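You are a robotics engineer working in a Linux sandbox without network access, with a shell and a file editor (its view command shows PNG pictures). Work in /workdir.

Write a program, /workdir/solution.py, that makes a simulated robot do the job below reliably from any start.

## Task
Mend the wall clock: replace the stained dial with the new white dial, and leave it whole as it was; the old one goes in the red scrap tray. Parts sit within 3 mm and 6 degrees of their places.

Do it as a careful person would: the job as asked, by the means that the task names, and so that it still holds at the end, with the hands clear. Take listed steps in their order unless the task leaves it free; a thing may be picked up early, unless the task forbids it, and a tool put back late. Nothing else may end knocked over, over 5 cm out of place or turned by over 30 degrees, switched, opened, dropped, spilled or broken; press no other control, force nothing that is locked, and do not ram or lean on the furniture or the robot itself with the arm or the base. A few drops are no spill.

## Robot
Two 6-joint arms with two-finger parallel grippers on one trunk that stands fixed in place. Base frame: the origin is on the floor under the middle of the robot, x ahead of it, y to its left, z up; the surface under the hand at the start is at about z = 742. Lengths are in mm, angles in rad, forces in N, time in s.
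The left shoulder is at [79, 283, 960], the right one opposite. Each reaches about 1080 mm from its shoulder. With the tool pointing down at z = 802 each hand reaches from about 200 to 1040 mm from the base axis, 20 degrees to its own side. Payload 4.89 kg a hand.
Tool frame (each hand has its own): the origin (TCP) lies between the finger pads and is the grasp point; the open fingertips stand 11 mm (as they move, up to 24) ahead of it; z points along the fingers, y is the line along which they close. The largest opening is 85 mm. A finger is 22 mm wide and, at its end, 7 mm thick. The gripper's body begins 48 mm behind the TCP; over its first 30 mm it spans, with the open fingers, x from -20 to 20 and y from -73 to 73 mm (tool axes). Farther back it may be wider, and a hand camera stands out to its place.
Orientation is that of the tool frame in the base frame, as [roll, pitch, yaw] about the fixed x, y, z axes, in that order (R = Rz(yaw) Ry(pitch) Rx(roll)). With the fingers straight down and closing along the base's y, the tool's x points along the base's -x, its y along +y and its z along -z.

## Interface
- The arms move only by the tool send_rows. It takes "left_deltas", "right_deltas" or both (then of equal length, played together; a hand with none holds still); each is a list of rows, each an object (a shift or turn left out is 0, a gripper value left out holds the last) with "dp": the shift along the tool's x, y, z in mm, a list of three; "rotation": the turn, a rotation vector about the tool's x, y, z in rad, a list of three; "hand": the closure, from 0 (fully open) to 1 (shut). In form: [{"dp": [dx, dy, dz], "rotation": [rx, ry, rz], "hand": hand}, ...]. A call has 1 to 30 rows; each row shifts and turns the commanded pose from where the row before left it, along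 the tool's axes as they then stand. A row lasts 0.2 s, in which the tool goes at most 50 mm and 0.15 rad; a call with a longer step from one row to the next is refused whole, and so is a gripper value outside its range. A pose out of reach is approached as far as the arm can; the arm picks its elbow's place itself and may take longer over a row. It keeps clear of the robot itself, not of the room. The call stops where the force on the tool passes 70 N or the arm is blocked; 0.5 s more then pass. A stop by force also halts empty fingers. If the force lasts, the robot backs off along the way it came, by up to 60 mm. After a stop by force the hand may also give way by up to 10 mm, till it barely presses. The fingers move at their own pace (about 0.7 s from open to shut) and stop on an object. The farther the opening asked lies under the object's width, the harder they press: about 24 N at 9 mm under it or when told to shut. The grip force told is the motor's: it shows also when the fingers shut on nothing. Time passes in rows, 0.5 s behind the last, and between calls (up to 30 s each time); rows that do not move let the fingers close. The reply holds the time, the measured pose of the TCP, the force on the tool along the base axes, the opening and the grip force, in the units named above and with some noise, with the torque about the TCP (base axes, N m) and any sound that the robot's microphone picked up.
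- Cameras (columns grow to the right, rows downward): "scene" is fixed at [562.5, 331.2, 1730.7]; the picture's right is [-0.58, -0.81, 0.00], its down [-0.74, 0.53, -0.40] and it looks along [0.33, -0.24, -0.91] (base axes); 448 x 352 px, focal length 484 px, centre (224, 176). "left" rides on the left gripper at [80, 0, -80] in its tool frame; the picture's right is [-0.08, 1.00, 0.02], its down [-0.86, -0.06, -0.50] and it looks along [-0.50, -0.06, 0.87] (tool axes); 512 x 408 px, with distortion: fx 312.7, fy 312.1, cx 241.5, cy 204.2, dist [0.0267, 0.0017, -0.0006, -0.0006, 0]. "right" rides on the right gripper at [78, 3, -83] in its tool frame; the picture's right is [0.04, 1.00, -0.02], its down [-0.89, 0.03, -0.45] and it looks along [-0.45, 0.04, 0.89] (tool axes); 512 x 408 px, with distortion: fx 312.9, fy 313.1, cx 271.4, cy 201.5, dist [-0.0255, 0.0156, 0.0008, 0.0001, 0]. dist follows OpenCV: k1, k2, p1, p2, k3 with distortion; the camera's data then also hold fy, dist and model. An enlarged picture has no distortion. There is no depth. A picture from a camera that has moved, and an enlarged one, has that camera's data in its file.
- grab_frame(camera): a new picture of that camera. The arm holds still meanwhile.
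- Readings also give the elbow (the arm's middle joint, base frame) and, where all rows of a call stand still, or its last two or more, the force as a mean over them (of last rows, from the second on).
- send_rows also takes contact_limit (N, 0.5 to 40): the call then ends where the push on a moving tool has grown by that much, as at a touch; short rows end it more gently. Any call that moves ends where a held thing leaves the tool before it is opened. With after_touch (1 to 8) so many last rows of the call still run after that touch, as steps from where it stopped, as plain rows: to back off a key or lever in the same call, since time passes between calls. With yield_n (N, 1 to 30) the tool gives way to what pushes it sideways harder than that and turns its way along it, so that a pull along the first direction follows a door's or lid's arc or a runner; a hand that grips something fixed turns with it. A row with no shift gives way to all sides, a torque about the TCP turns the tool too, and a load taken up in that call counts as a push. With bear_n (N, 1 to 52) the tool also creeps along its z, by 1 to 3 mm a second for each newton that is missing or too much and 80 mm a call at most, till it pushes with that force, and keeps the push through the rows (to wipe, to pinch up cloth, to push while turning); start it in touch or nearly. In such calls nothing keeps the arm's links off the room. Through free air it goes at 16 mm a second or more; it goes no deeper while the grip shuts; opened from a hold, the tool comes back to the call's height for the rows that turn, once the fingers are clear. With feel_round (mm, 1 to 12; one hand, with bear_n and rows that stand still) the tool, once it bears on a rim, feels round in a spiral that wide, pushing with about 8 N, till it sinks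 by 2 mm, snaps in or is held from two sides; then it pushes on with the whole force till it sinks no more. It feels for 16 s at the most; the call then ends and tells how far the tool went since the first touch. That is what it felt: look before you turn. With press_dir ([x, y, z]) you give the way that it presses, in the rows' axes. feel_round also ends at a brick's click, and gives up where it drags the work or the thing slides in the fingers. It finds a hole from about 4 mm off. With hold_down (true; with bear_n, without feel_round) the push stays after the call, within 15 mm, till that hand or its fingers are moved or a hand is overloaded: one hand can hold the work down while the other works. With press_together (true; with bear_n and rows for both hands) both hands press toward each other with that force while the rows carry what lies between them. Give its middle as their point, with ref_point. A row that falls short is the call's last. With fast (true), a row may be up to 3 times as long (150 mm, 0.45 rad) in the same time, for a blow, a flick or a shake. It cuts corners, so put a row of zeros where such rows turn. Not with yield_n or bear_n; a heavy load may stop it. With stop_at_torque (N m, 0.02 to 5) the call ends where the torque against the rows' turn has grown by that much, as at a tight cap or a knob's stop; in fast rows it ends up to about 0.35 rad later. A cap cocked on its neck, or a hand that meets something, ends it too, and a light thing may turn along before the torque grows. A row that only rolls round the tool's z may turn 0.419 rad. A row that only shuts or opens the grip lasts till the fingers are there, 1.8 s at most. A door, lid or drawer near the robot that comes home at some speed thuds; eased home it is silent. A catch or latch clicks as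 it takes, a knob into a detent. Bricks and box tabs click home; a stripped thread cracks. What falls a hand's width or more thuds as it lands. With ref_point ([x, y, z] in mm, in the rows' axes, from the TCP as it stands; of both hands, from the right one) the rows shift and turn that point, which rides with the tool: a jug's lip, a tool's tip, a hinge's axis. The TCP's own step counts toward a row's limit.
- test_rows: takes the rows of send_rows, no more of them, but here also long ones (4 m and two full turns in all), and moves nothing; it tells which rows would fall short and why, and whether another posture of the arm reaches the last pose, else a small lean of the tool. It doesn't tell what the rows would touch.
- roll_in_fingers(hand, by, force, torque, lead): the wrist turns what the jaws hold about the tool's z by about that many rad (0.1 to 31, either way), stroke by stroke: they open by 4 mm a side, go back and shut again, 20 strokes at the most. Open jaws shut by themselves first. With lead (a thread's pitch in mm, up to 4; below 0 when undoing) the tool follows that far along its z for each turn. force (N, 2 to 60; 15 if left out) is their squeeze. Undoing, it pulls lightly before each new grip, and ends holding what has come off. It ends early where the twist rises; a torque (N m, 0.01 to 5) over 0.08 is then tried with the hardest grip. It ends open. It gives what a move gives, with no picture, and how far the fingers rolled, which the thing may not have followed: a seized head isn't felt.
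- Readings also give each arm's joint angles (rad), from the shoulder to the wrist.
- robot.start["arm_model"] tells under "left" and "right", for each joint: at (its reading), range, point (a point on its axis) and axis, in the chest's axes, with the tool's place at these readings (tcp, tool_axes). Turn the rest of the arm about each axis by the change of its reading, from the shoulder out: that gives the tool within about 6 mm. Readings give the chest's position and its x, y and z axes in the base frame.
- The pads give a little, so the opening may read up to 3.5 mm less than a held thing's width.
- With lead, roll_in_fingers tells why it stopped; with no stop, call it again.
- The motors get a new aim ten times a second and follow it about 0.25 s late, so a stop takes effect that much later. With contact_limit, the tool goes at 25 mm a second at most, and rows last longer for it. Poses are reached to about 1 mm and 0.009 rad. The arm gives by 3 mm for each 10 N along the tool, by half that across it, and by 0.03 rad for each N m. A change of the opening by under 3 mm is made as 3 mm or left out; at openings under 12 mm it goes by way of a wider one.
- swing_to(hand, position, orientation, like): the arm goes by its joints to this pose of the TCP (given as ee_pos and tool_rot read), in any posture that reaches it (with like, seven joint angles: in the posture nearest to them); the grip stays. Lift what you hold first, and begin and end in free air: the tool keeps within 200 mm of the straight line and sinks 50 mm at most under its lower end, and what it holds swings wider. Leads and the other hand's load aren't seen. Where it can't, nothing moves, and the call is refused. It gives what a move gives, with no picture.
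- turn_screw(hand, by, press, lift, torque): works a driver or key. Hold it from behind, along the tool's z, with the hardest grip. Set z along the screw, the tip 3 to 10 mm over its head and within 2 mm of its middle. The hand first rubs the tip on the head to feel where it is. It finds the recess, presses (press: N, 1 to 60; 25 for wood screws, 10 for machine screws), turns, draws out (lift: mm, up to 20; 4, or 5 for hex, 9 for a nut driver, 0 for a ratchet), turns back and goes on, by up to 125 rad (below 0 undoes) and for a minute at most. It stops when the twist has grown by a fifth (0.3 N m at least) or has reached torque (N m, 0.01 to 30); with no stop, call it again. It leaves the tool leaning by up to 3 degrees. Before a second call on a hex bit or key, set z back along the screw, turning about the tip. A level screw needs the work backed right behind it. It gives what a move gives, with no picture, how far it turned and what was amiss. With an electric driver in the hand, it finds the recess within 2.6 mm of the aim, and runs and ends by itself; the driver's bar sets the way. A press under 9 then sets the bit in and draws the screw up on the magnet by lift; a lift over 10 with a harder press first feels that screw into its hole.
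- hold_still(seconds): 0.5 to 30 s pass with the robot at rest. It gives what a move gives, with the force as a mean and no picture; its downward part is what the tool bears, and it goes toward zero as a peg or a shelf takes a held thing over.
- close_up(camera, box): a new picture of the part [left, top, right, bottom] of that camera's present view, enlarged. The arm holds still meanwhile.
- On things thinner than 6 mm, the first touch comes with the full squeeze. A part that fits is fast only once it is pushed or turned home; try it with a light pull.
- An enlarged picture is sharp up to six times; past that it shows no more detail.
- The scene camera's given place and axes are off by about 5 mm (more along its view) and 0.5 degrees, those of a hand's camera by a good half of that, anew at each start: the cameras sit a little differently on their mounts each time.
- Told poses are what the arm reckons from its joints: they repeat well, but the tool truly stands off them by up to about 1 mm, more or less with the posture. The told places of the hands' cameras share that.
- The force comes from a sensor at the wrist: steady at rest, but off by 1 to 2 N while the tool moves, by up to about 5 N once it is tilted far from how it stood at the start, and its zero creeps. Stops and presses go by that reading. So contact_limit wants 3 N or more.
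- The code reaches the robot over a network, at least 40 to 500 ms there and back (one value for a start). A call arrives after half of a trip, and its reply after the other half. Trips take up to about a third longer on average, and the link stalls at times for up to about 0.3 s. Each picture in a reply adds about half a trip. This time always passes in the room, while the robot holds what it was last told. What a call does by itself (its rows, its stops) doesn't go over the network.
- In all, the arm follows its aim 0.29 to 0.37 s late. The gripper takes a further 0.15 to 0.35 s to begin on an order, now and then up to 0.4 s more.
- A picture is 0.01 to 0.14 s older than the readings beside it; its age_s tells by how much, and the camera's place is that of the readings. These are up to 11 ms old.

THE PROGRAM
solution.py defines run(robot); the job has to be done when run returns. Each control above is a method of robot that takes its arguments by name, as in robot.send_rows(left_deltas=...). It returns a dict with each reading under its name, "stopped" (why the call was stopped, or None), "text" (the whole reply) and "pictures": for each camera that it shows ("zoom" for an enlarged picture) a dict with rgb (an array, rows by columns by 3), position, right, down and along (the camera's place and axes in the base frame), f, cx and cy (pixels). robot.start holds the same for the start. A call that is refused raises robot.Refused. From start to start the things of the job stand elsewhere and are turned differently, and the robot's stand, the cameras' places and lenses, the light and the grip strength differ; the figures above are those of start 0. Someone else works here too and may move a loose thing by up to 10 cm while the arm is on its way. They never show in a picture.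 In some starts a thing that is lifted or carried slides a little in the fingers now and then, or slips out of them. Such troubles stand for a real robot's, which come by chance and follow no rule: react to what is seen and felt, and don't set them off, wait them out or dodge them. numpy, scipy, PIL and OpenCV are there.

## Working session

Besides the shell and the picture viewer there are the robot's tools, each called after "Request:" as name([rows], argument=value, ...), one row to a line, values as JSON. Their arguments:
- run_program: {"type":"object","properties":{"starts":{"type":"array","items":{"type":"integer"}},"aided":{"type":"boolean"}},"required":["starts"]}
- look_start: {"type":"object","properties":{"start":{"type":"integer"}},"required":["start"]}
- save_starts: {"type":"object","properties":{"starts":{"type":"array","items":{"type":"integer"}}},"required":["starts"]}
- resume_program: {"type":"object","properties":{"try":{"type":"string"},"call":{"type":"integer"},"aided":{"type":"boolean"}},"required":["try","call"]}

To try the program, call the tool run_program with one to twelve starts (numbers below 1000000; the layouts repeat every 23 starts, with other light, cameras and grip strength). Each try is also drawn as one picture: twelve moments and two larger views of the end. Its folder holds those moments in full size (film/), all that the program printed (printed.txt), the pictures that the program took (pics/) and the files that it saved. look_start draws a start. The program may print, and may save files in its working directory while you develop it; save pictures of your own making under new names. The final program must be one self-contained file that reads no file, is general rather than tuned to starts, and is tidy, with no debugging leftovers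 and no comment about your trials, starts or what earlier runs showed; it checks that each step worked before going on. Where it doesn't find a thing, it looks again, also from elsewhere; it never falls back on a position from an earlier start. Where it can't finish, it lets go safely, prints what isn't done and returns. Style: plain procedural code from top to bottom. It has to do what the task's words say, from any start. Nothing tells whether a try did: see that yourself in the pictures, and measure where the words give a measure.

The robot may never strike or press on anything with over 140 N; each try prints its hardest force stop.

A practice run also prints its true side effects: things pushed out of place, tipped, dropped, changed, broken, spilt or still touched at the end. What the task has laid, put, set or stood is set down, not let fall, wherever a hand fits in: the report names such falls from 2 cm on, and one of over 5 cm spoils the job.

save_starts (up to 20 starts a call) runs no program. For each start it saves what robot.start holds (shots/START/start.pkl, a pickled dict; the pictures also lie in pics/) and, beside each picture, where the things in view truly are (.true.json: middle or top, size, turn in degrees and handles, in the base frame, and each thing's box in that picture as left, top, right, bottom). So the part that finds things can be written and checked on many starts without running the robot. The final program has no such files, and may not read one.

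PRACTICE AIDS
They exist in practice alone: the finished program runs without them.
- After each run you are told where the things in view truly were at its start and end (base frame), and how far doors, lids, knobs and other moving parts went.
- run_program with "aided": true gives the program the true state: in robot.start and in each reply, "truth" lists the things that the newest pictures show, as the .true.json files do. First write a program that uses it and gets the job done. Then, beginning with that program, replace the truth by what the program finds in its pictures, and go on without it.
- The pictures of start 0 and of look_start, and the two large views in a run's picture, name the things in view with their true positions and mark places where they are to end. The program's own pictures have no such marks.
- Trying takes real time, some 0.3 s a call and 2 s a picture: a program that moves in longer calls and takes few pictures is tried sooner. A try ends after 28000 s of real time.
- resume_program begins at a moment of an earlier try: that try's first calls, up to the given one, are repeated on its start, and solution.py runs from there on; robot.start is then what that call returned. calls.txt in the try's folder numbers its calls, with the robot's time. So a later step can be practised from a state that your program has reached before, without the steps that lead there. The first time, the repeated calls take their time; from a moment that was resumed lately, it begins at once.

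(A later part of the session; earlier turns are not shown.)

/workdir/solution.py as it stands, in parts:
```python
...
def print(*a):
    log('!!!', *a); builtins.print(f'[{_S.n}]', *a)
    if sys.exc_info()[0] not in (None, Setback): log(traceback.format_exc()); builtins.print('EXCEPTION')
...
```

Request:
run_program(starts=[180,176,172,170,175,166], aided=true)

```text
start 180: the program ran to its end; ended at 554 s after 289 calls; force stops 0; side effects: none; picture: runs/067_start180/film.png
truly, at the start (base frame, mm): clock case middle [775.0, -415.0, 772.0], turned -127.0 degrees; white dial middle [485.0, -578.0, 746.0], turned -31.0 degrees; hour hand middle [754.0, -417.0, 781.0], turned 143.0 degrees; minute hand middle [782.0, -420.0, 791.0], turned -127.0 degrees; brass hand cap middle [763.0, -406.0, 805.0], turned -127.0 degrees; cream bezel middle [763.0, -406.0, 783.0], turned -127.0 degrees; stained dial middle [767.0, -408.0, 781.0], turned -127.0 degrees; scrap top [895.0, -211.0, 742.0], turned -105.0 degrees
truly, at the end (base frame, mm): clock case middle [775.0, -414.0, 772.0], turned -127.0 degrees; white dial middle [767.0, -408.0, 781.0], turned -126.0 degrees; hour hand middle [754.0, -416.0, 781.0], turned 143.0 degrees; minute hand middle [782.0, -419.0, 791.0], turned -127.0 degrees; brass hand cap middle [763.0, -405.0, 805.0], turned -128.0 degrees; cream bezel middle [763.0, -405.0, 783.0], turned -126.0 degrees; stained dial middle [901.0, -204.0, 750.0], turned -146.0 degrees; scrap top [895.0, -211.0, 742.0], turned -105.0 degrees
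  hour hand: bias [1.   1.25] tries 9 ends at [-0.75 -0.31  2.09]
  minute hand: bias [1.6  0.04] tries 6 ends at [-0.73 -0.23  1.63]
  cap: bias [1.59 0.13] tries 3 ends at [-0.01  0.47  0.88]
[287] The clock is mended and the stained dial lies in the tray.

start 176: the program ran to its end; ended at 629 s after 320 calls; force stops 0; side effects: none; picture: runs/067_start176/film.png
truly, at the start (base frame, mm): clock case middle [642.0, 364.0, 772.0], turned -46.0 degrees; white dial middle [573.0, 659.0, 748.0], turned 99.0 degrees; hour hand middle [641.0, 344.0, 780.0], turned -136.0 degrees; minute hand middle [648.0, 369.0, 790.0], turned -46.0 degrees; brass hand cap middle [632.0, 354.0, 803.0], turned -46.0 degrees; cream bezel middle [632.0, 354.0, 782.0], turned -46.0 degrees; stained dial middle [635.0, 357.0, 780.0], turned -46.0 degrees; scrap top [789.0, 138.0, 744.0], turned -76.0 degrees; green paint sample middle [797.0, -15.0, 759.0], turned -3.0 degrees; red scrap tray middle [789.0, 138.0, 753.0], turned -76.0 degrees; blue paint sample middle [855.0, -88.0, 759.0], turned -112.0 degrees; fern stamp middle [889.0, 0.0, 753.0], turned 67.0 degrees
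truly, at the end (base frame, mm): clock case middle [642.0, 364.0, 772.0], turned -46.0 degrees; white dial middle [635.0, 357.0, 780.0], turned -46.0 degrees; hour hand middle [642.0, 344.0, 780.0], turned -136.0 degrees; minute hand middle [648.0, 369.0, 790.0], turned -46.0 degrees; brass hand cap middle [632.0, 354.0, 803.0], turned -54.0 degrees; cream bezel middle [632.0, 354.0, 782.0], turned -47.0 degrees; stained dial middle [790.0, 146.0, 752.0], turned -56.0 degrees; scrap top [789.0, 138.0, 744.0], turned -76.0 degrees
[106] Setback: the dial came up with the hour hand
  hour hand: bias [-0.29  1.57] tries 4 ends at [0.79 0.33 3.74]
  minute hand: bias [-1.28 -0.95] tries 5 ends at [0.39 0.   1.22]
  cap: bias [ 1.07 -1.19] tries 3 ends at [0.16 0.43 0.68]
[318] The clock is mended and the stained dial lies in the tray.

start 172: the program ran to its end; ended at 637 s after 314 calls; force stops 0; side effects: none; picture: runs/067_start172/film.png
truly, at the start (base frame, mm): clock case middle [820.0, 248.0, 779.0], turned -75.0 degrees; white dial middle [752.0, -31.0, 755.0], turned 128.0 degrees; hour hand middle [809.0, 232.0, 787.0], turned -165.0 degrees; minute hand middle [828.0, 250.0, 797.0], turned -75.0 degrees; brass hand cap middle [806.0, 245.0, 810.0], turned -75.0 degrees; cream bezel middle [806.0, 245.0, 789.0], turned -75.0 degrees; stained dial middle [810.0, 246.0, 787.0], turned -75.0 degrees; scrap top [775.0, 489.0, 751.0], turned -99.0 degrees; green paint sample middle [678.0, -217.0, 769.0], turned -69.0 degrees; red scrap tray middle [775.0, 489.0, 760.0], turned -99.0 degrees; blue paint sample middle [638.0, -334.0, 769.0], turned -66.0 degrees
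truly, at the end (base frame, mm): clock case middle [819.0, 249.0, 779.0], turned -74.0 degrees; white dial middle [809.0, 246.0, 787.0], turned -74.0 degrees; hour hand middle [809.0, 232.0, 787.0], turned -164.0 degrees; minute hand middle [826.0, 251.0, 797.0], turned -74.0 degrees; brass hand cap middle [805.0, 245.0, 810.0], turned -78.0 degrees; cream bezel middle [805.0, 245.0, 789.0], turned -69.0 degrees; stained dial middle [781.0, 499.0, 759.0], turned -50.0 degrees; scrap top [775.0, 489.0, 751.0], turned -99.0 degrees; green paint sample middle [678.0, -217.0, 769.0], turned -69.0 degrees; blue paint sample middle [638.0, -334.0, 769.0], turned -66.0 degrees
  hour hand: bias [1.   1.25] tries 4 ends at [0.3  0.22 1.32]
  minute hand: bias [1.6  0.04] tries 6 ends at [-0.74  0.4   2.73]
[215] Setback: the fingers missed the cap
  cap: bias [1.59 0.13] tries 4 ends at [ 0.44 -0.27  0.93]
[312] The clock is mended and the stained dial lies in the tray.

start 170: the program ran to its end; ended at 605 s after 288 calls; force stops 0; side effects: none; picture: runs/067_start170/film.png
truly, at the start (base frame, mm): clock case middle [752.0, 225.0, 779.0], turned -86.0 degrees; white dial middle [862.0, 33.0, 755.0], turned -141.0 degrees; hour hand middle [738.0, 211.0, 787.0], turned -176.0 degrees; minute hand middle [760.0, 226.0, 797.0], turned -86.0 degrees; brass hand cap middle [737.0, 224.0, 810.0], turned -86.0 degrees; cream bezel middle [737.0, 224.0, 789.0], turned -86.0 degrees; stained dial middle [742.0, 224.0, 787.0], turned -86.0 degrees; scrap top [807.0, 468.0, 751.0], turned -87.0 degrees; red scrap tray middle [807.0, 468.0, 760.0], turned -87.0 degrees; green paint sample middle [735.0, -187.0, 766.0], turned -47.0 degrees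; fern stamp middle [845.0, -180.0, 760.0], turned -6.0 degrees
truly, at the end (base frame, mm): clock case middle [752.0, 225.0, 779.0], turned -86.0 degrees; white dial middle [741.0, 224.0, 787.0], turned -86.0 degrees; hour hand middle [739.0, 210.0, 787.0], turned -176.0 degrees; minute hand middle [760.0, 225.0, 797.0], turned -86.0 degrees; brass hand cap middle [737.0, 224.0, 810.0], turned -84.0 degrees; cream bezel middle [737.0, 224.0, 789.0], turned -87.0 degrees; stained dial middle [811.0, 479.0, 759.0], turned -48.0 degrees; scrap top [807.0, 468.0, 751.0], turned -87.0 degrees
  hour hand: bias [1.42 0.74] tries 4 ends at [0.62 0.13 1.68]
  minute hand: bias [ 1.51 -0.54] tries 3 ends at [ 0.26 -0.14  2.46]
  cap: bias [0.36 1.56] tries 4 ends at [0.19 0.69 0.63]
[286] The clock is mended and the stained dial lies in the tray.

start 175: the program ran to its end; ended at 273 s after 124 calls; force stops 0; side effects: none; picture: runs/067_start175/film.png
truly, at the start (base frame, mm): clock case middle [803.0, -11.0, 774.0], turned -91.0 degrees; white dial middle [873.0, -311.0, 750.0], turned -129.0 degrees; hour hand middle [788.0, -25.0, 782.0], turned 179.0 degrees; minute hand middle [811.0, -11.0, 792.0], turned -91.0 degrees; brass hand cap middle [788.0, -11.0, 805.0], turned -91.0 degrees; cream bezel middle [788.0, -11.0, 784.0], turned -91.0 degrees; stained dial middle [793.0, -11.0, 782.0], turned -91.0 degrees; scrap top [872.0, 243.0, 746.0], turned -76.0 degrees; green paint sample middle [559.0, -504.0, 762.0], turned -60.0 degrees; fern stamp middle [715.0, -495.0, 754.0], turned -8.0 degrees
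truly, at the end (base frame, mm): clock case middle [727.0, -150.0, 774.0], turned -98.0 degrees; white dial middle [873.0, -311.0, 750.0], turned -129.0 degrees; hour hand middle [711.0, -161.0, 782.0], turned 173.0 degrees; minute hand middle [735.0, -150.0, 792.0], turned -96.0 degrees; brass hand cap middle [712.0, -148.0, 805.0], turned -98.0 degrees; cream bezel middle [648.0, -351.0, 758.0], turned -83.0 degrees; stained dial middle [717.0, -147.0, 782.0], turned -98.0 degrees; scrap top [872.0, 243.0, 746.0], turned -76.0 degrees; green paint sample middle [559.0, -504.0, 762.0], turned -60.0 degrees
truly, parts that move: brown carton left wall turns from 90 (shut) to 0 (open) degrees: 2 at the start, 2 to 2 on the way, 2 at the end; brown carton left bottom flap turns from 90 (shut) to 0 (open) degrees: 0 at the start, 0 to 0 on the way, 0 at the end; brown carton left top flap turns from 90 (shut) to 0 (open) degrees: 0 at the start, 0 to 0 on the way, 0 at the end
[43] Setback: the bezel did not come to stand at the right height
[50] Setback: the bezel did not come to stand at the right height
[57] Setback: the bezel did not come to stand at the right height
[81] Setback: the bezel did not come to stand at the right height
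[86] Setback: the bezel did not come to stand at the right height
[109] Setback: the cap was not found
[122] Setback: the case was not found
[122] Stopped: there were too many setbacks. Not done: cap to the bench, minute hand to the bench, hour hand to the bench, stained dial to the tray, white dial to the clock, hour hand to the clock, minute hand to the clock, cap to the clock, bezel to the clock.

start 166: the program ran to its end; ended at 583 s after 284 calls; force stops 0; side effects: none; picture: runs/067_start166/film.png
truly, at the start (base frame, mm): clock case middle [782.0, 162.0, 766.0], turned -100.0 degrees; white dial middle [986.0, -15.0, 744.0], turned 113.0 degrees; hour hand middle [766.0, 152.0, 774.0], turned 170.0 degrees; minute hand middle [789.0, 161.0, 784.0], turned -100.0 degrees; brass hand cap middle [769.0, 165.0, 796.0], turned -100.0 degrees; cream bezel middle [769.0, 165.0, 776.0], turned -100.0 degrees; stained dial middle [773.0, 164.0, 774.0], turned -100.0 degrees; scrap top [787.0, 432.0, 740.0], turned -116.0 degrees; red scrap tray middle [787.0, 432.0, 748.0], turned -116.0 degrees; green paint sample middle [717.0, -319.0, 757.0], turned -76.0 degrees; blue paint sample middle [728.0, -414.0, 757.0], turned -42.0 degrees; fern stamp middle [861.0, -281.0, 749.0], turned -10.0 degrees
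truly, at the end (base frame, mm): clock case middle [782.0, 162.0, 766.0], turned -99.0 degrees; white dial middle [772.0, 164.0, 774.0], turned -99.0 degrees; hour hand middle [766.0, 152.0, 774.0], turned 171.0 degrees; minute hand middle [789.0, 161.0, 784.0], turned -99.0 degrees; brass hand cap middle [768.0, 165.0, 796.0], turned -100.0 degrees; cream bezel middle [768.0, 165.0, 776.0], turned -100.0 degrees; stained dial middle [795.0, 439.0, 748.0], turned -76.0 degrees; scrap top [787.0, 432.0, 740.0], turned -116.0 degrees
  hour hand: bias [-0.29  1.57] tries 4 ends at [-0.04 -0.57  2.44]
  minute hand: bias [-1.28 -0.95] tries 5 ends at [ 0.24 -0.06  2.24]
  cap: bias [ 1.07 -1.19] tries 3 ends at [ 0.5  -0.16  0.63]
[282] The clock is mended and the stained dial lies in the tray.
```

```bash
cd /workdir; grep -v -E "^\s+(search|read_noon)" runs/067_start175/log.txt | cut -c1-230 | sed -n 22,175p
```

```text
 -- pull_off
      #25 t=53 l 19r  p=[788.3, 114.3, 891.1] F=[-0.7, -1.1, 0.7] gap=0.0/26  
      #26 t=60 l 27r {'contact_limit': 8} p=[788.6, 2.1, 842.8] F=[-0.2, -1.1, 0.5] gap=0.0/26  
      #27 t=61 l 2r {'contact_limit': 5} p=[788.6, 2.3, 842.9] F=[-0.3, -1.0, 0.4] gap=0.0/26  
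      #28 t=63 l 2r  p=[788.4, 1.3, 841.7] F=[0.1, -0.9, 0.5] gap=0.0/26  
      #29 t=66 l 13r {'contact_limit': 4} p=[789.0, 1.0, 836.5] F=[-0.3, -1.1, 1.3] gap=0.0/22 stopped in row 10 (left hand): the force on the tool changed by as much as was asked 
      #30 t=69 l 12r {'bear_n': 20, 'hold_down': True} p=[789.1, 1.3, 836.2] F=[-4.9, -1.0, 18.6] gap=0.0/22  
      #31 t=71 r 4r {'fast': False} p=[800.0, -83.6, 811.9] F=[5.1, 1.1, -9.8] gap=25.7/32 otherF=[-5.6, -0.9, 18.9] [789.1, 1.3, 836.2]  
      #32 t=74 l 12r {'bear_n': 30, 'hold_down': True} p=[789.0, 1.5, 836.0] F=[-8.2, -0.5, 30.9] gap=0.0/22 otherF=[5.9, 1.2, -10.4] [799.8, -83.6, 811.9]  
      #33 t=77 r 4r {'fast': False} p=[799.8, -83.3, 820.7] F=[1.5, -0.9, -0.5] gap=25.7/32 otherF=[-7.2, -0.4, 30.1] [789.0, 1.5, 836.0]  ['heard: pop']
      #34 t=80 l 8r  p=[788.4, 0.3, 841.4] F=[-0.2, -1.5, 0.3] gap=0.0/26  
      #35 t=82 l 6r  p=[788.9, 35.5, 869.3] F=[-0.3, -1.4, 0.1] gap=0.0/26  
      #36 t=85 l 7r  p=[789.2, 113.1, 892.8] F=[-0.4, -1.7, 0.3] gap=0.0/26  
      #37 t=89 l 19r  p=[402.7, 212.2, 1063.1] F=[0.5, 0.5, 0.4] gap=0.0/26  
      #38 t=94 r 11r  p=[800.9, -83.4, 856.3] F=[0.7, -0.3, 0.0] gap=25.7/32  
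 -- set_down
 -- line_up
      #39 t=95 r 2r  p=[800.6, -83.4, 870.2] F=[0.8, 0.8, -0.5] gap=25.7/32  
      #40 t=99 r 12r  p=[696.6, -280.3, 832.1] F=[2.8, 2.0, 3.4] gap=25.7/32  
  measure_grip [0.4s] True bezel at [ 687.46 -205.8   789.38] yaw -1.5 tilt 3.7  ERR [1.46 1.2  8.38] yaw -0.5 truetilt 4 intool [-2.06 74.63 43.13]
      #42 t=101 r 2r  p=[696.6, -280.7, 828.4] F=[3.1, 2.8, 4.8] gap=25.7/32  
      #43 t=104 r 11r {'contact_limit': 4} p=[696.8, -280.4, 794.5] F=[1.4, 2.8, 1.8] gap=24.8/32 stopped in row 11 (right hand): the force on the tool changed by as much as was asked 
!!! Setback: the bezel did not come to stand at the right height
 -- set_down
 -- line_up
      #44 t=106 r 4r  p=[696.8, -280.7, 831.9] F=[0.6, 0.7, -0.9] gap=24.8/32  
      #45 t=108 r 3r  p=[671.2, -317.5, 831.9] F=[1.1, -0.1, -0.6] gap=24.8/32  
  measure_grip [0.4s] True bezel at [ 659.86 -242.52  803.02] yaw -2.6 tilt 13.3  ERR [ 2.86  3.48 34.02] yaw -3.6 truetilt 21 intool [-2.11 75.92 28.  ]
      #47 t=111 r 4r  p=[675.5, -311.0, 829.9] F=[1.1, 1.3, -1.2] gap=24.8/32  
  measure_grip [0.4s] True bezel at [ 660.06 -239.78  796.58] yaw -1.7 tilt 8.1  ERR [ 0.06  3.22 15.58] yaw -1.7 truetilt 8 intool [-1.38 77.94 19.11]
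      #49 t=114 r 3r  p=[676.4, -310.2, 826.0] F=[1.2, 1.0, 0.5] gap=24.4/32  
      #50 t=117 r 11r {'contact_limit': 4} p=[676.4, -310.0, 794.5] F=[1.2, 1.5, -1.0] gap=23.8/32 stopped in row 11 (right hand): the force on the tool changed by as much as was asked 
!!! Setback: the bezel did not come to stand at the right height
 -- set_down
 -- line_up
      #51 t=119 r 4r  p=[676.4, -310.2, 830.4] F=[1.5, 1.8, -2.1] gap=23.8/32  
      #52 t=120 r 3r  p=[699.9, -346.7, 829.8] F=[1.1, 1.6, -1.4] gap=23.8/32  
  measure_grip [0.4s] True bezel at [ 680.88 -276.58  808.17] yaw -4.0 tilt 19.5  ERR [ 1.88  5.42 39.17] yaw -9.0 truetilt 19 intool [ 6.13 75.45 -0.38]
      #54 t=124 r 5r  p=[708.8, -339.5, 827.6] F=[1.8, 2.7, -1.5] gap=23.8/32  
  measure_grip [0.4s] True bezel at [ 684.57 -279.32  789.3 ] yaw -1.7 tilt 1.3  ERR [-0.43  0.68  3.3 ] yaw -6.7 truetilt 1 intool [ 6.56 75.11 -1.18]
      #56 t=126 r 2r  p=[708.0, -338.9, 822.4] F=[2.8, 2.6, -2.6] gap=23.1/32  
      #57 t=129 r 11r {'contact_limit': 4} p=[708.1, -339.3, 787.6] F=[2.3, 4.0, -1.6] gap=16.5/32 stopped in row 11 (right hand): the force on the tool changed by as much as was asked 
!!! Setback: the bezel did not come to stand at the right height
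      #58 t=131 r 5r  p=[707.8, -339.2, 838.9] F=[2.3, 2.6, -3.7] gap=16.5/32  
      #59 t=134 r 10r  p=[678.8, -278.1, 876.2] F=[0.2, 0.7, 0.5] gap=85.1/0  
      #62 t=140 r 17r  p=[687.4, -275.2, 876.5] F=[0.6, 0.0, -0.3] gap=85.1/0  
  hunt [3.9s] 50 v21 mark 0.95 at [ 689.42 -266.81  769.39] tilt 18
  likely_spots [4.0s] 50 [[689.0, -267.0, 769.0]]
      #65 t=147 r 6r  p=[698.6, -269.2, 876.7] F=[0.4, 0.2, 0.4] gap=85.1/0  
      #68 t=153 r 17r  p=[689.0, -257.2, 876.8] F=[0.8, 0.0, 0.6] gap=85.1/0  
  hunt [1.8s] 14 v25 mark 0.95 at [ 689.38 -266.66  769.32] tilt 18
  find_again [6.0s] True astray bezel at [ 689.38 -266.66  769.32] yaw -2.4 tilt 17.8  ERR [ 0.38  5.34 34.32] yaw -10.4 truetilt 18
===== bezel -> bench   (call 70, t=152.7)
  plan_move [0.3s] right -> bench [ 648.   -304.    742.68] grip [12.88 73.05 42.93] lean 0.00
      #71 t=159 r 12r  p=[701.6, -210.4, 887.6] F=[0.5, -0.8, 1.2] gap=39.3/0  
  find_lying [0.2s] True bezel at [ 689.2  -266.72  769.18] yaw -2.4 tilt 17.8  ERR [ 0.2   5.28 34.18] yaw -10.4 truetilt 18
      #73 t=162 r 6r  p=[701.6, -210.5, 853.0] F=[-0.2, -0.2, 1.6] gap=39.3/0  
      #74 t=165 r 7r {'contact_limit': 5} p=[701.8, -210.2, 832.5] F=[-0.2, -0.1, 1.7] gap=39.3/0  
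      #75 t=166 r 2r  p=[701.9, -210.2, 832.6] F=[-0.3, -0.1, 2.0] gap=27.1/32  
      #76 t=169 r 7r  p=[701.5, -210.2, 852.7] F=[0.8, -0.1, -0.2] gap=27.1/32  
 -- set_down
 -- line_up
      #77 t=171 r 3r  p=[701.3, -210.6, 871.7] F=[0.6, 0.6, 0.4] gap=27.1/32  
      #78 t=173 r 6r  p=[664.1, -231.7, 830.3] F=[0.5, -0.3, 0.0] gap=27.1/32  
  measure_grip [0.4s] True bezel at [ 647.54 -304.07  787.44] yaw -2.6 tilt 0.0  ERR [-0.46 -0.07  1.44] yaw -9.6 truetilt 0 intool [ -0.17 -74.53  42.63]
      #80 t=175 r 2r  p=[663.3, -231.1, 824.9] F=[0.4, 0.4, -0.4] gap=27.1/31  
      #81 t=177 r 11r {'contact_limit': 4} p=[663.8, -231.1, 811.7] F=[1.4, 0.1, 1.4] gap=27.1/32 stopped in row 7 (right hand): the force on the tool changed by as much as was asked 
!!! Setback: the bezel did not come to stand at the right height
 -- set_down
 -- line_up
      #82 t=179 r 3r  p=[663.5, -231.2, 830.6] F=[0.8, 0.0, -0.5] gap=27.1/32  
      #83 t=181 r 3r  p=[699.6, -255.5, 830.4] F=[0.4, 0.5, -0.1] gap=27.1/32  
  measure_grip [0.4s] True bezel at [ 683.62 -328.11  787.44] yaw -2.5 tilt 0.5  ERR [-0.38 -0.11  1.44] yaw -9.5 truetilt 0 intool [ -0.37 -74.52  42.51]
      #85 t=183 r 2r  p=[699.6, -255.4, 825.3] F=[0.4, 0.3, -0.7] gap=27.1/32  
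      #86 t=186 r 11r {'contact_limit': 4} p=[699.6, -255.7, 808.1] F=[0.9, -0.7, 0.9] gap=27.1/32 stopped in row 7 (right hand): the force on the tool changed by as much as was asked 
!!! Setback: the bezel did not come to stand at the right height
 -- set_down
 -- line_up
      #87 t=188 r 3r  p=[699.6, -255.4, 830.8] F=[1.1, 0.0, 0.4] gap=27.1/32  
      #88 t=189 r 3r  p=[664.2, -279.3, 831.1] F=[1.2, 0.5, -0.1] gap=27.1/31  
  measure_grip [0.4s] True bezel at [ 647.63 -351.64  787.54] yaw -2.5 tilt 0.6  ERR [-0.37  0.36  1.54] yaw -9.5 truetilt 1 intool [ -0.37 -74.51  42.49]
      #90 t=192 r 2r  p=[664.3, -279.2, 825.1] F=[0.3, 0.2, -0.1] gap=27.1/32  
      #91 t=195 r 11r {'contact_limit': 4} p=[663.7, -278.5, 789.8] F=[0.4, 0.4, 0.2] gap=27.1/32  
      #92 t=198 r 25r {'contact_limit': 3} p=[664.0, -278.6, 785.3] F=[1.2, 0.8, 0.3] gap=27.1/32 stopped in row 9 (right hand): the force on the tool changed by as much as was asked 
      #93 t=199 r 2r  p=[664.0, -278.6, 785.3] F=[0.6, 0.9, 0.4] gap=39.3/0  
      #94 t=202 r 9r  p=[663.5, -279.1, 840.5] F=[0.9, 0.7, 0.8] gap=39.3/0  
  find_lying [0.2s] True bezel at [ 647.77 -350.98  742.2 ] yaw -2.5 tilt 0.0  ERR [-0.23  0.02  0.2 ] yaw -9.5 truetilt 0
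===== cap -> bench   (call 95, t=202.2)
  plan_move [0.7s] right -> bench [ 696.   -148.    742.68] grip [ 0.   -2.37 26.8 ] lean 0.15
      #96 t=208 r 16r  p=[788.2, -13.5, 881.6] F=[0.8, -0.4, 1.3] gap=46.5/0  
  track_clock [0.4s] False case at [788.46 -10.46 742.68] yaw -0.9 tilt 0.0  ERR [ 75.82 137.52   0.68] yaw 7.1 truetilt 0
      #98 t=211 r 5r  p=[788.2, -13.8, 936.4] F=[0.8, 0.2, 1.3] gap=46.5/0  
      #99 t=215 r 15r  p=[769.2, -6.1, 974.1] F=[0.6, 0.7, 1.4] gap=85.1/0  
  track_clock [0.3s] False case at [788.46 -10.46 742.68] yaw -0.9 tilt 0.0  ERR [ 75.82 137.52   0.68] yaw 7.1 truetilt 0
      #101 t=220 r 15r  p=[793.5, 1.0, 956.3] F=[0.8, -0.3, 1.4] gap=85.1/0  
  track_clock [0.3s] False case at [788.46 -10.46 742.68] yaw -0.9 tilt 0.0  ERR [ 75.82 137.52   0.68] yaw 7.1 truetilt 0
      #103 t=227 r 28r  p=[783.8, -22.9, 955.7] F=[1.0, 0.2, 1.1] gap=85.1/0  
  track_clock [0.3s] False case at [788.46 -10.46 742.68] yaw -0.9 tilt 0.0  ERR [ 75.82 137.52   0.68] yaw 7.1 truetilt 0
      #105 t=230 r 5r  p=[783.6, -22.7, 1005.4] F=[0.6, 0.5, 0.7] gap=85.1/0  
      #106 t=234 r 15r  p=[732.3, -5.9, 1067.3] F=[1.2, 0.5, 0.6] gap=85.1/0  
  track_clock [0.3s] False case at [788.46 -10.46 742.68] yaw -0.9 tilt 0.0  ERR [ 75.82 137.52   0.68] yaw 7.1 truetilt 0
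      #108 t=238 r 7r  p=[799.0, -5.7, 900.2] F=[0.9, 0.5, 0.9] gap=85.1/0  
!!! Setback: the cap was not found
  track_clock [0.3s] False case at [788.46 -10.46 742.68] yaw -0.9 tilt 0.0  ERR [ 75.82 137.52   0.68] yaw 7.1 truetilt 0
      #111 t=241 r 3r  p=[799.0, -5.6, 918.0] F=[0.6, 0.4, 0.9] gap=85.1/0  
      #112 t=243 r 6r  p=[769.4, -5.6, 917.8] F=[1.2, 0.8, 0.8] gap=85.1/0  
  track_clock [0.4s] False case at [788.46 -10.46 742.68] yaw -0.9 tilt 0.0  ERR [ 75.82 137.52   0.68] yaw 7.1 truetilt 0
      #114 t=248 r 15r  p=[793.4, 1.6, 899.8] F=[0.0, 0.0, 1.1] gap=85.1/0  
  track_clock [0.4s] False case at [788.46 -10.46 742.68] yaw -0.9 tilt 0.0  ERR [ 75.82 137.52   0.68] yaw 7.1 truetilt 0
      #116 t=256 r 28r  p=[784.1, -21.9, 899.8] F=[0.4, 0.5, 0.5] gap=85.1/0  
  track_clock [0.4s] False case at [788.46 -10.46 742.68] yaw -0.9 tilt 0.0  ERR [ 75.82 137.52   0.68] yaw 7.1 truetilt 0
      #118 t=259 r 5r  p=[783.3, -21.9, 949.4] F=[0.2, 0.7, 0.1] gap=85.1/0  
      #119 t=263 r 15r  p=[732.5, -5.4, 1011.4] F=[0.7, -0.2, 1.0] gap=85.1/0  
  track_clock [0.3s] False case at [788.46 -10.46 742.68] yaw -0.9 tilt 0.0  ERR [ 75.82 137.52   0.68] yaw 7.1 truetilt 0
      #121 t=266 r 7r  p=[798.7, -5.0, 843.7] F=[0.9, -0.1, 1.1] gap=85.1/0  
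!!! Setback: the case was not found
!!! Stopped: there were too many setbacks. Not done: cap to the bench, minute hand to the bench, hour hand to the bench, stained dial to the tray, white dial to the clock, hour hand to the clock, minute hand to the clock, cap to t
      #123 t=268 l 2r  p=[402.8, 212.1, 1063.1] F=[0.0, 0.2, 0.2] gap=0.0/26  
      #124 t=273 r 19r  p=[409.5, -225.1, 1061.7] F=[1.0, 0.1, 0.1] gap=85.1/0  
END t=272.9 cpu=25 views=45
```

View /workdir/runs/067_start175/film.png

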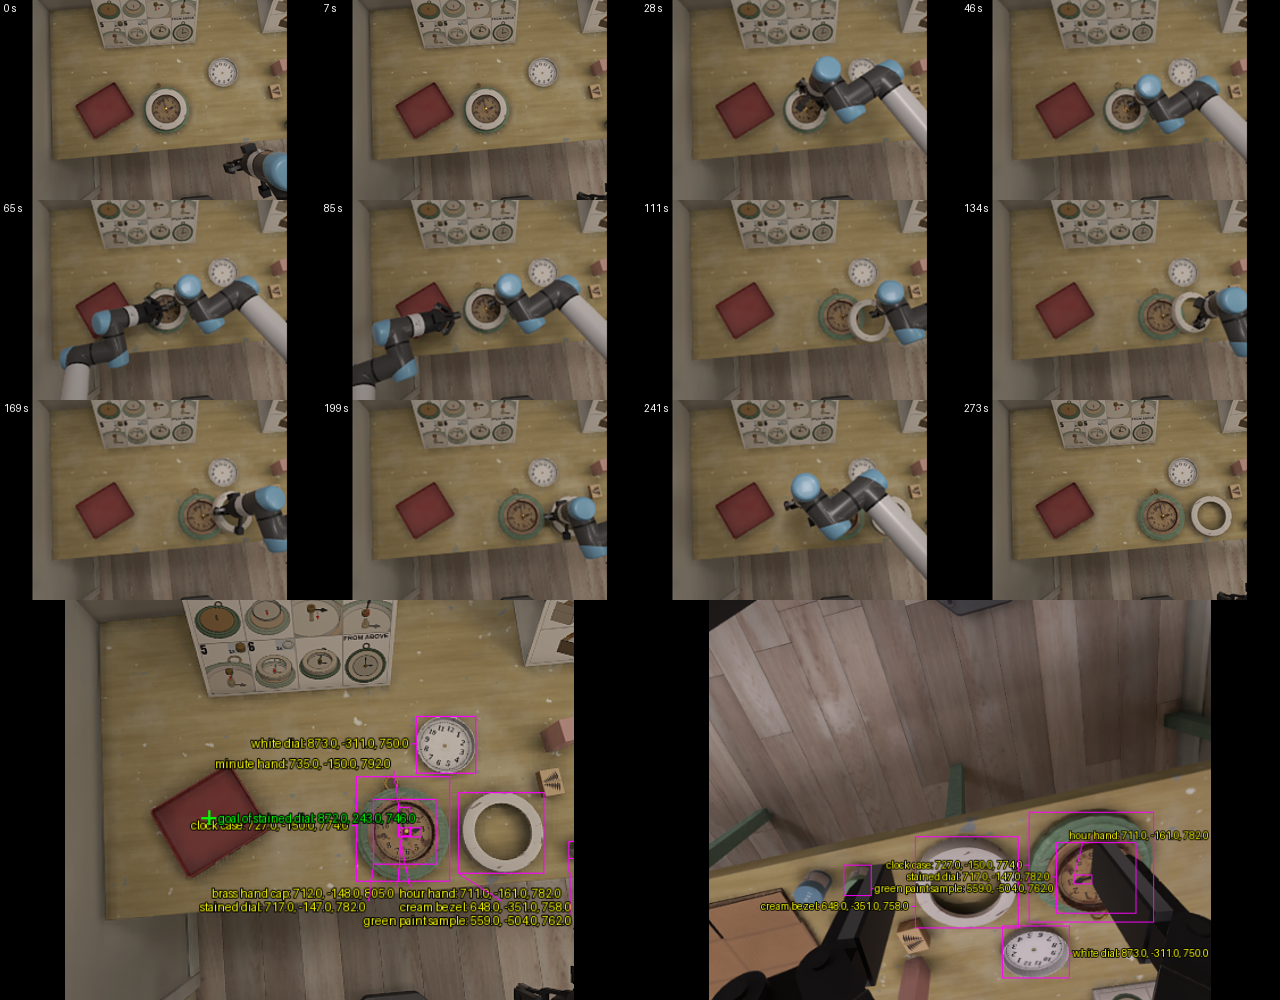

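```bash
cd /workdir
cat > dev/still.py <<'E'
import numpy as np
np.set_printoptions(precision=2,suppress=True)
def run(robot):
    r=robot.start
    for h in ('left','right'):
        print(h, r[h+'_ee_pos'], r[h+'_tool_rot'], 'F', r[h+'_force'], 'T', r[h+'_torque'], 'gap', r[h+'_finger_gap'], r[h+'_grasp_force'])
    print(r['stopped'])
    T={}
    for c in ('left','right','scene'):
        T.update({t['name']:t for t in robot.grab_frame(camera=c)['truth']})
    for k in ('clock case','cream bezel','brass hand cap'):
        if k in T: print({a:b for a,b in T[k].items() if a not in('box','handles','size')})
E
cp dev/still.py solution.py; sed -n 133,201p src/50_motion.py; sed -n 1,150p src/60_find.py
```

```text
def route(w, hand, goal, gap):
    """Poses to the goal that keep the tool and its load over the terrain, and the arm in range and off the wall."""
    start = w.aim[hand]
    progress = np.linspace(0, 1, 60)[:, None]
    swing = wrap(yaw_of(goal) - yaw_of(start))
    ways = []
    for turn in (swing, swing - np.copysign(2 * np.pi, swing)):
        lean = turn_of(inverse(level((0, 0, 0), turn) @ start) @ goal)
        way = frame(turn=progress * turn * UP) @ start @ frame(turn=progress * lean)
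        way[:, :3, 3] = place_of(start) + progress * (place_of(goal) - place_of(start))
        ways.append(way)
    way = min(ways, key=lambda poses: np.abs(np.diff(posture(w, hand, poses)[1])).sum())
    points = gripper_points(gap)
    if w.held and hand == w.holder:
        middles, radii, _ = bulk_of(w, w.held, np.eye(4))
        spokes = np.vstack([share * heading(np.arange(0, 6.28, 0.15)) for share in np.linspace(0.1, 1, 7)])
        load = np.vstack([middle + radius * spokes for middle, radius in zip(middles, radii)])
        points = np.vstack([points, apply(inverse(w.grip), load)])
    heights = np.maximum(ndimage.maximum_filter(terrain(w, [w.held]), footprint=disc(14)), w.bench + 25)
    for _ in range(4):
        swept = apply(way, points)
        needed = way[:, 2, 3] + np.maximum(0, (map_value(heights, swept) + 14 - swept[..., 2]).max(1))
        distance = apart(way, start) + 60 * np.abs(np.unwrap(yaw_of(way)) - yaw_of(start))
        way[:, 2, 3] = (needed - 0.7 * np.maximum(0, np.abs(distance[:, None] - distance) - 15)).max(1)
        excess = np.maximum(0, posture(w, hand, way)[0] - LONGEST_SPAN + 6)
        way[:, :2, 3] -= excess[:, None] * unit(way[:, :2, 3] - w.shoulder[hand][:2])
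        room = wall_room(w, hand, way)
        way[:, :3, 3] += np.maximum(0, min(20, room[0], room[-1]) - room)[:, None] * w.wall[0]
    return [*way, goal]


def rest(w, hand):
    if apart(w.aim[hand], w.rest[hand]) > 5:
        move(w, hand, route(w, hand, w.rest[hand], w.now[hand + "_finger_gap"]), 45)


def face(w, point):
    """Open both hands and draw them back to rest, each on the line from its shoulder to this point."""
    w.ahead = bearing(point)
    for hand in HANDS:
        x, y, _ = w.shoulder[hand] + 400 * heading(bearing(point - w.shoulder[hand]))
        w.rest[hand] = level((x, y, w.bench + 320), w.ahead + np.pi + 0.35 * SIDE[hand]) @ FINGERS_DOWN
        move(w, hand, route(w, hand, w.rest[hand], 85), 40, 85)


def travel(w, hand, goal, gap=None):
    """Go to a pose in free air, with the other arm out of the way."""
    rest(w, OTHER[hand])
    way = route(w, hand, goal, max(gap or 0, w.now[hand + "_finger_gap"]))
    if way[0][2, 3] > w.aim[hand][2, 3] + 8:
        move(w, hand, way[:1], 15)
    move(w, hand, way, 24 if w.held else 40, gap)


def go_and_see(w, hand, point, distance, yaw=None, lean=0.0):
    """Take a hand's camera to where it sees a point from this far, and look."""
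    yaws, leans, distances = grid(np.radians(np.arange(0, 360, 15)), (-0.6, -0.4, -0.2, 0, 0.2, 0.4),
                                  distance + np.array([0, 40, 90])).T
    tools = level(point, yaws) @ FINGERS_DOWN @ frame(turn=np.outer(leans, [0, 1, 0]))
    tools = tools @ frame(-place_of(w.mount[hand]) - np.outer(distances, unit(np.array([-0.4, 0, 1]))))
    swing = 0.3 * wrap(yaws - yaw_of(w.aim[hand])) if yaw is None else 2 * wrap(yaws - yaw)
    costs = (strain(w, hand, tools, 85, terrain(w) + 25) + np.abs(swing) + 2 * np.abs(leans - lean)
             + (distances - distance) / 50)
    if not np.isfinite(costs.min()):
        raise Setback(f"the {hand} camera cannot get to see {np.round(point)}")
    travel(w, hand, tools[costs.argmin()], 85)
    return look(w, hand)


# ---------------------------------------------------------------- finding things

# How far a fit may shift and turn a part that lies flat, and one that does not.
FLAT = [3, 3, 0.5, 0, 0, 0.1]
FREE = [3, 3, 3, 0.04, 0.04, 0.1]
# Grades of agreement: marks for edges, a match for numerals.
POOR_MARK, FAIR_MARK, GOOD_MARK, CLEAR_MARK = 0.3, 0.42, 0.5, 0.64
FAIR_MATCH = 0.33
# Where a hand's camera looks at the clock from: turn, lean and distance.
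SURVEY_SIDES = ((0, 0, 230), (1.3, -0.4, 200), (0, -0.4, 200), (-1.5, 0.2, 200), (-0.7, 0, 260), (0.7, 0, 260))


def set_clock(w, pose):
    """Take the case to stand at this pose, and what is on it to have moved along."""
    change = pose @ inverse(w.pose["case"])
    for name in ["case"] + w.stack:
        w.pose[name] = change @ w.pose[name]


def seat_all(w, pose):
    """Take the case to stand at this pose, with all parts on their seats."""
    w.pose["case"] = pose
    w.pose.update({name: seat_of(w, name) for name in w.stack})


def spot_clock(w, view):
    """Find the clock and its rough size in a picture from afar."""
    eye = place_of(view.pose)
    rise = eye[2] - w.bench
    middle = eye - rise * view.pose[:3, 2] / view.pose[2, 2]
    seeds = scatter(level(middle), 0.5 * rise, 6, heights=(-0.05 * rise, 0, 0.05 * rise))
    pose, mark = search(w, [view], clock_shape(w), seeds, 6, [4, 4, 0.025 * rise, 0, 0, 0])
    if mark < FAIR_MARK:
        return False
    ratio = rise / (eye[2] - pose[2, 3])
    w.scale *= ratio
    seat_all(w, level(eye + ratio * (place_of(pose) - eye)))
    return True


def survey_clock(w):
    """Measure the clock's pose and size, the bench's height and the main hand's camera, from several sides."""
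    shape, top = clock_shape(w), 50 * UP * w.scale
    target = place_of(w.pose["case"]) + top
    outward = bearing(target - w.shoulder[w.main])
    views, rays = [], []
    for turn, lean, distance in SURVEY_SIDES:
        view = go_and_see(w, w.main, target, distance, outward + np.pi + turn, lean)
        seeds = scatter(level(target - top), 120, 4, heights=(-12, 0, 12))
        pose, mark = search(w, [view], shape, seeds, 4, [3, 3, 6, 0, 0, 0])
        if mark > FAIR_MARK:
            if views and np.linalg.norm(place_of(pose) + top - target) > 25:
                views, rays = [], []
            target = place_of(pose) + top
            views.append(view)
            rays.append(target - place_of(view.pose))
        if len(views) == 4:
            break
    if len(views) < 3:
        raise Setback("the clock was not seen well from near")
    eyes, rays = np.array([place_of(view.pose) for view in views]), np.array(rays)
    crossing = np.c_[np.tile(np.eye(3), (len(views), 1)), -rays.ravel()]
    *middle, ratio = np.linalg.lstsq(crossing, eyes.ravel(), rcond=None)[0]
    w.scale *= ratio
    foot = np.array(middle) - top * ratio
    noon, _ = max((read_noon(w, view, level(foot + 32 * UP * w.scale)) for view in views), key=lambda result: result[1])
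    pose = level(foot, yaw_of(noon))

    def poses_at(x):
        cameras = [inverse(view.told @ w.tweak[w.main] @ frame(x[5:8], x[8:])) for view in views]
        clock = pose @ level(x[:3], x[3]) @ np.diag([w.scale + x[4]] * 3 + [1])
        return [camera @ clock for camera in cameras] + [camera @ view.tool for camera, view in zip(cameras, views)]

    x = fit([(view, shape) for view in views] + [finger_sight(view) for view in views], poses_at,
            [5, 5, 5, 0.05, 0.03, 2, 2, 2, 0.01, 0.01, 0.01], reach=2.5)
    w.tweak[w.main] = w.tweak[w.main] @ frame(x[5:8], x[8:])
    w.scale += x[4]
    seat_all(w, pose @ level(x[:3], x[3]))
    w.bench = w.pose["case"][2, 3]
    for view in views:
        view.pose = view.told @ w.tweak[w.main]
    if min(mark_of(w, [view], shape, w.pose["case"]) for view in views) < GOOD_MARK:
        raise Setback("the pictures of the clock do not agree")


def align_scene_camera(w, view):
    """Shift the scene camera's place so that it sees the clock where it was measured."""
    seeds = scatter(w.pose["case"], 36, 4, heights=(-15, 0, 15))
    pose, mark = search(w, [view], clock_shape(w), seeds, 4, [3, 3, 6, 0, 0, 0], tries=1)
    if mark > FAIR_MARK:
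        view.pose = frame(place_of(w.pose["case"]) - place_of(pose)) @ view.pose
        w.tweak["scene"] = inverse(view.told) @ view.pose


def read_clock_turn(w, views):
    """Update how the clock is turned, from its dial or else from the case's own marks. Returns whether that worked."""
    if w.stack and w.stack[0] in DIALS:
        pose, match = read_noon(w, views[0], w.pose[w.stack[0]])
        pose = refine(w, views[:1], clock_shape(w, w.stack[0]), pose, [0, 0, 0, 0, 0, 0.02])
        pose, sure = pose @ inverse(w.pose[w.stack[0]]) @ w.pose["case"], match > FAIR_MATCH
    else:
        marks = make_shape([NOON_MARKS], SHAPES["case"].tubes)
        turned = scatter(w.pose["case"], 0, 1, np.arange(-0.7, 0.7, 0.01))
        pose, mark = search(w, views[-1:], marks, turned, 1.5, [0.1, 0.1, 0.3, 0, 0, 0.01], tries=3)
        sure = mark > FAIR_MARK and in_sight(w, views[-1], pose, NOON_MARKS) > 0.7
    if sure:
        set_clock(w, level(place_of(w.pose["case"]), yaw_of(pose)))
    return sure


def track_clock(w, views):
    """Update the clock's pose from these pictures, the first of them a wide one. Returns whether it is now known."""
    shape, before, was_known = clock_shape(w), w.pose["case"], w.clock_known
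    w.clock_known = False
    for reach, spacing in ((4, 2), (140, 4)):
        seeds = scatter(before, reach, spacing)
        pose, mark = search(w, views[:1], shape, seeds, spacing, [2, 2, 0, 0, 0, 0], tries=1 + reach // 40)
        if mark > FAIR_MARK:
            break
    else:
        return False
    if in_sight(w, views[0], pose, 63 * UP[None]):
        set_clock(w, refine(w, views, shape, pose, [1, 1, 0, 0, 0, 0]))
        w.clock_known = read_clock_turn(w, views) or (was_known and apart(pose, before) < 2.5)
        set_clock(w, refine(w, views, shape, w.pose["case"], [1, 1, 0, 0, 0, 0]))
    elif apart(pose, before) < 4:
        w.clock_known = was_known
    else:
        set_clock(w, pose)
    return w.clock_known


def read_pointers(w, view):
    """Update where the pointers on the clock point, as far as this picture shows them."""
    for name in set(w.stack) & set(POINTERS):
        pose, mark = read_blade(w, [view], clock_shape(w, name), w.pose[name])
        if mark > GOOD_MARK and in_sight(w, view, w.pose[name], blade_of(SHAPES[name])) > 0.7:
            w.pose[name] = pose


def dial_has_risen(w, view, height):
    """Whether this picture shows the clock's dial about so far up the post, level or not, rather than on its seat."""
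    seat, spread = w.pose[w.stack[0]], [0.7, 0.7, 1, 0.02, 0.02, 0]
    slants = np.arange(-0.24, 0.25, 0.04)
    seated, risen = (search(w, [view], DIAL, seeds, 2, spread, tries=1)
                     for seeds in (seat[None], seat @ frame(height * UP, grid(slants, slants, [0]))))
    return risen[1] > max(FAIR_MARK, seated[1]) and risen[0][2, 3] > seat[2, 3] + height / 2


def red_footprint(w, view, points):
```

Request:
resume_program(try="067_start175", call=39, aided=true)

```text
start 175: the program ran to its end; ended at 97 s after 3 calls; force stops 0; side effects: ck bezel is still touched; picture: runs/068_start175/film.png
truly, at the start (base frame, mm): clock case middle [803.0, -11.0, 774.0], turned -91.0 degrees; white dial middle [873.0, -311.0, 750.0], turned -129.0 degrees; hour hand middle [788.0, -25.0, 782.0], turned 179.0 degrees; minute hand middle [811.0, -11.0, 792.0], turned -91.0 degrees; brass hand cap middle [788.0, -11.0, 805.0], turned -91.0 degrees; cream bezel middle [788.0, -11.0, 784.0], turned -91.0 degrees; stained dial middle [793.0, -11.0, 782.0], turned -91.0 degrees; scrap top [872.0, 243.0, 746.0], turned -76.0 degrees; green paint sample middle [559.0, -504.0, 762.0], turned -60.0 degrees; fern stamp middle [715.0, -495.0, 754.0], turned -8.0 degrees
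truly, at the end (base frame, mm): clock case middle [803.0, -11.0, 774.0], turned -91.0 degrees; white dial middle [873.0, -311.0, 750.0], turned -129.0 degrees; hour hand middle [788.0, -25.0, 782.0], turned 179.0 degrees; minute hand middle [811.0, -11.0, 792.0], turned -91.0 degrees; brass hand cap middle [788.0, -11.0, 805.0], turned -91.0 degrees; cream bezel middle [789.0, -11.0, 843.0], turned -91.0 degrees; stained dial middle [793.0, -11.0, 782.0], turned -91.0 degrees; scrap top [872.0, 243.0, 746.0], turned -76.0 degrees; red scrap tray middle [872.0, 243.0, 755.0], turned -76.0 degrees; leaflet middle [1190.0, -60.0, 874.0], turned -105.0 degrees; fern stamp middle [715.0, -495.0, 754.0], turned -8.0 degrees
left [403.0, 212.1, 1063.2] [3.138, -0.002, -2.808] F [0.4, 0.4, 0.0] T [-0.03, 0.06, 0.0] gap 0.0 26.0
right [800.6, -83.3, 870.1] [-3.14, -0.002, -2.983] F [0.8, 0.8, -0.5] T [-0.16, 0.09, -0.04] gap 25.7 31.3
None
{'name': 'clock case', 'centre': [803.0, -11.0, 774.0], 'yaw': -91.0, 'tilt': 0, 'foot_top_z': [742.0, 805.0]}
{'name': 'cream bezel', 'centre': [789.0, -11.0, 843.0], 'yaw': -91.0, 'tilt': 1, 'foot_top_z': [826.0, 861.0]}
{'name': 'brass hand cap', 'centre': [788.0, -11.0, 805.0], 'yaw': -91.0, 'tilt': 0, 'foot_top_z': [798.0, 813.0]}
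```

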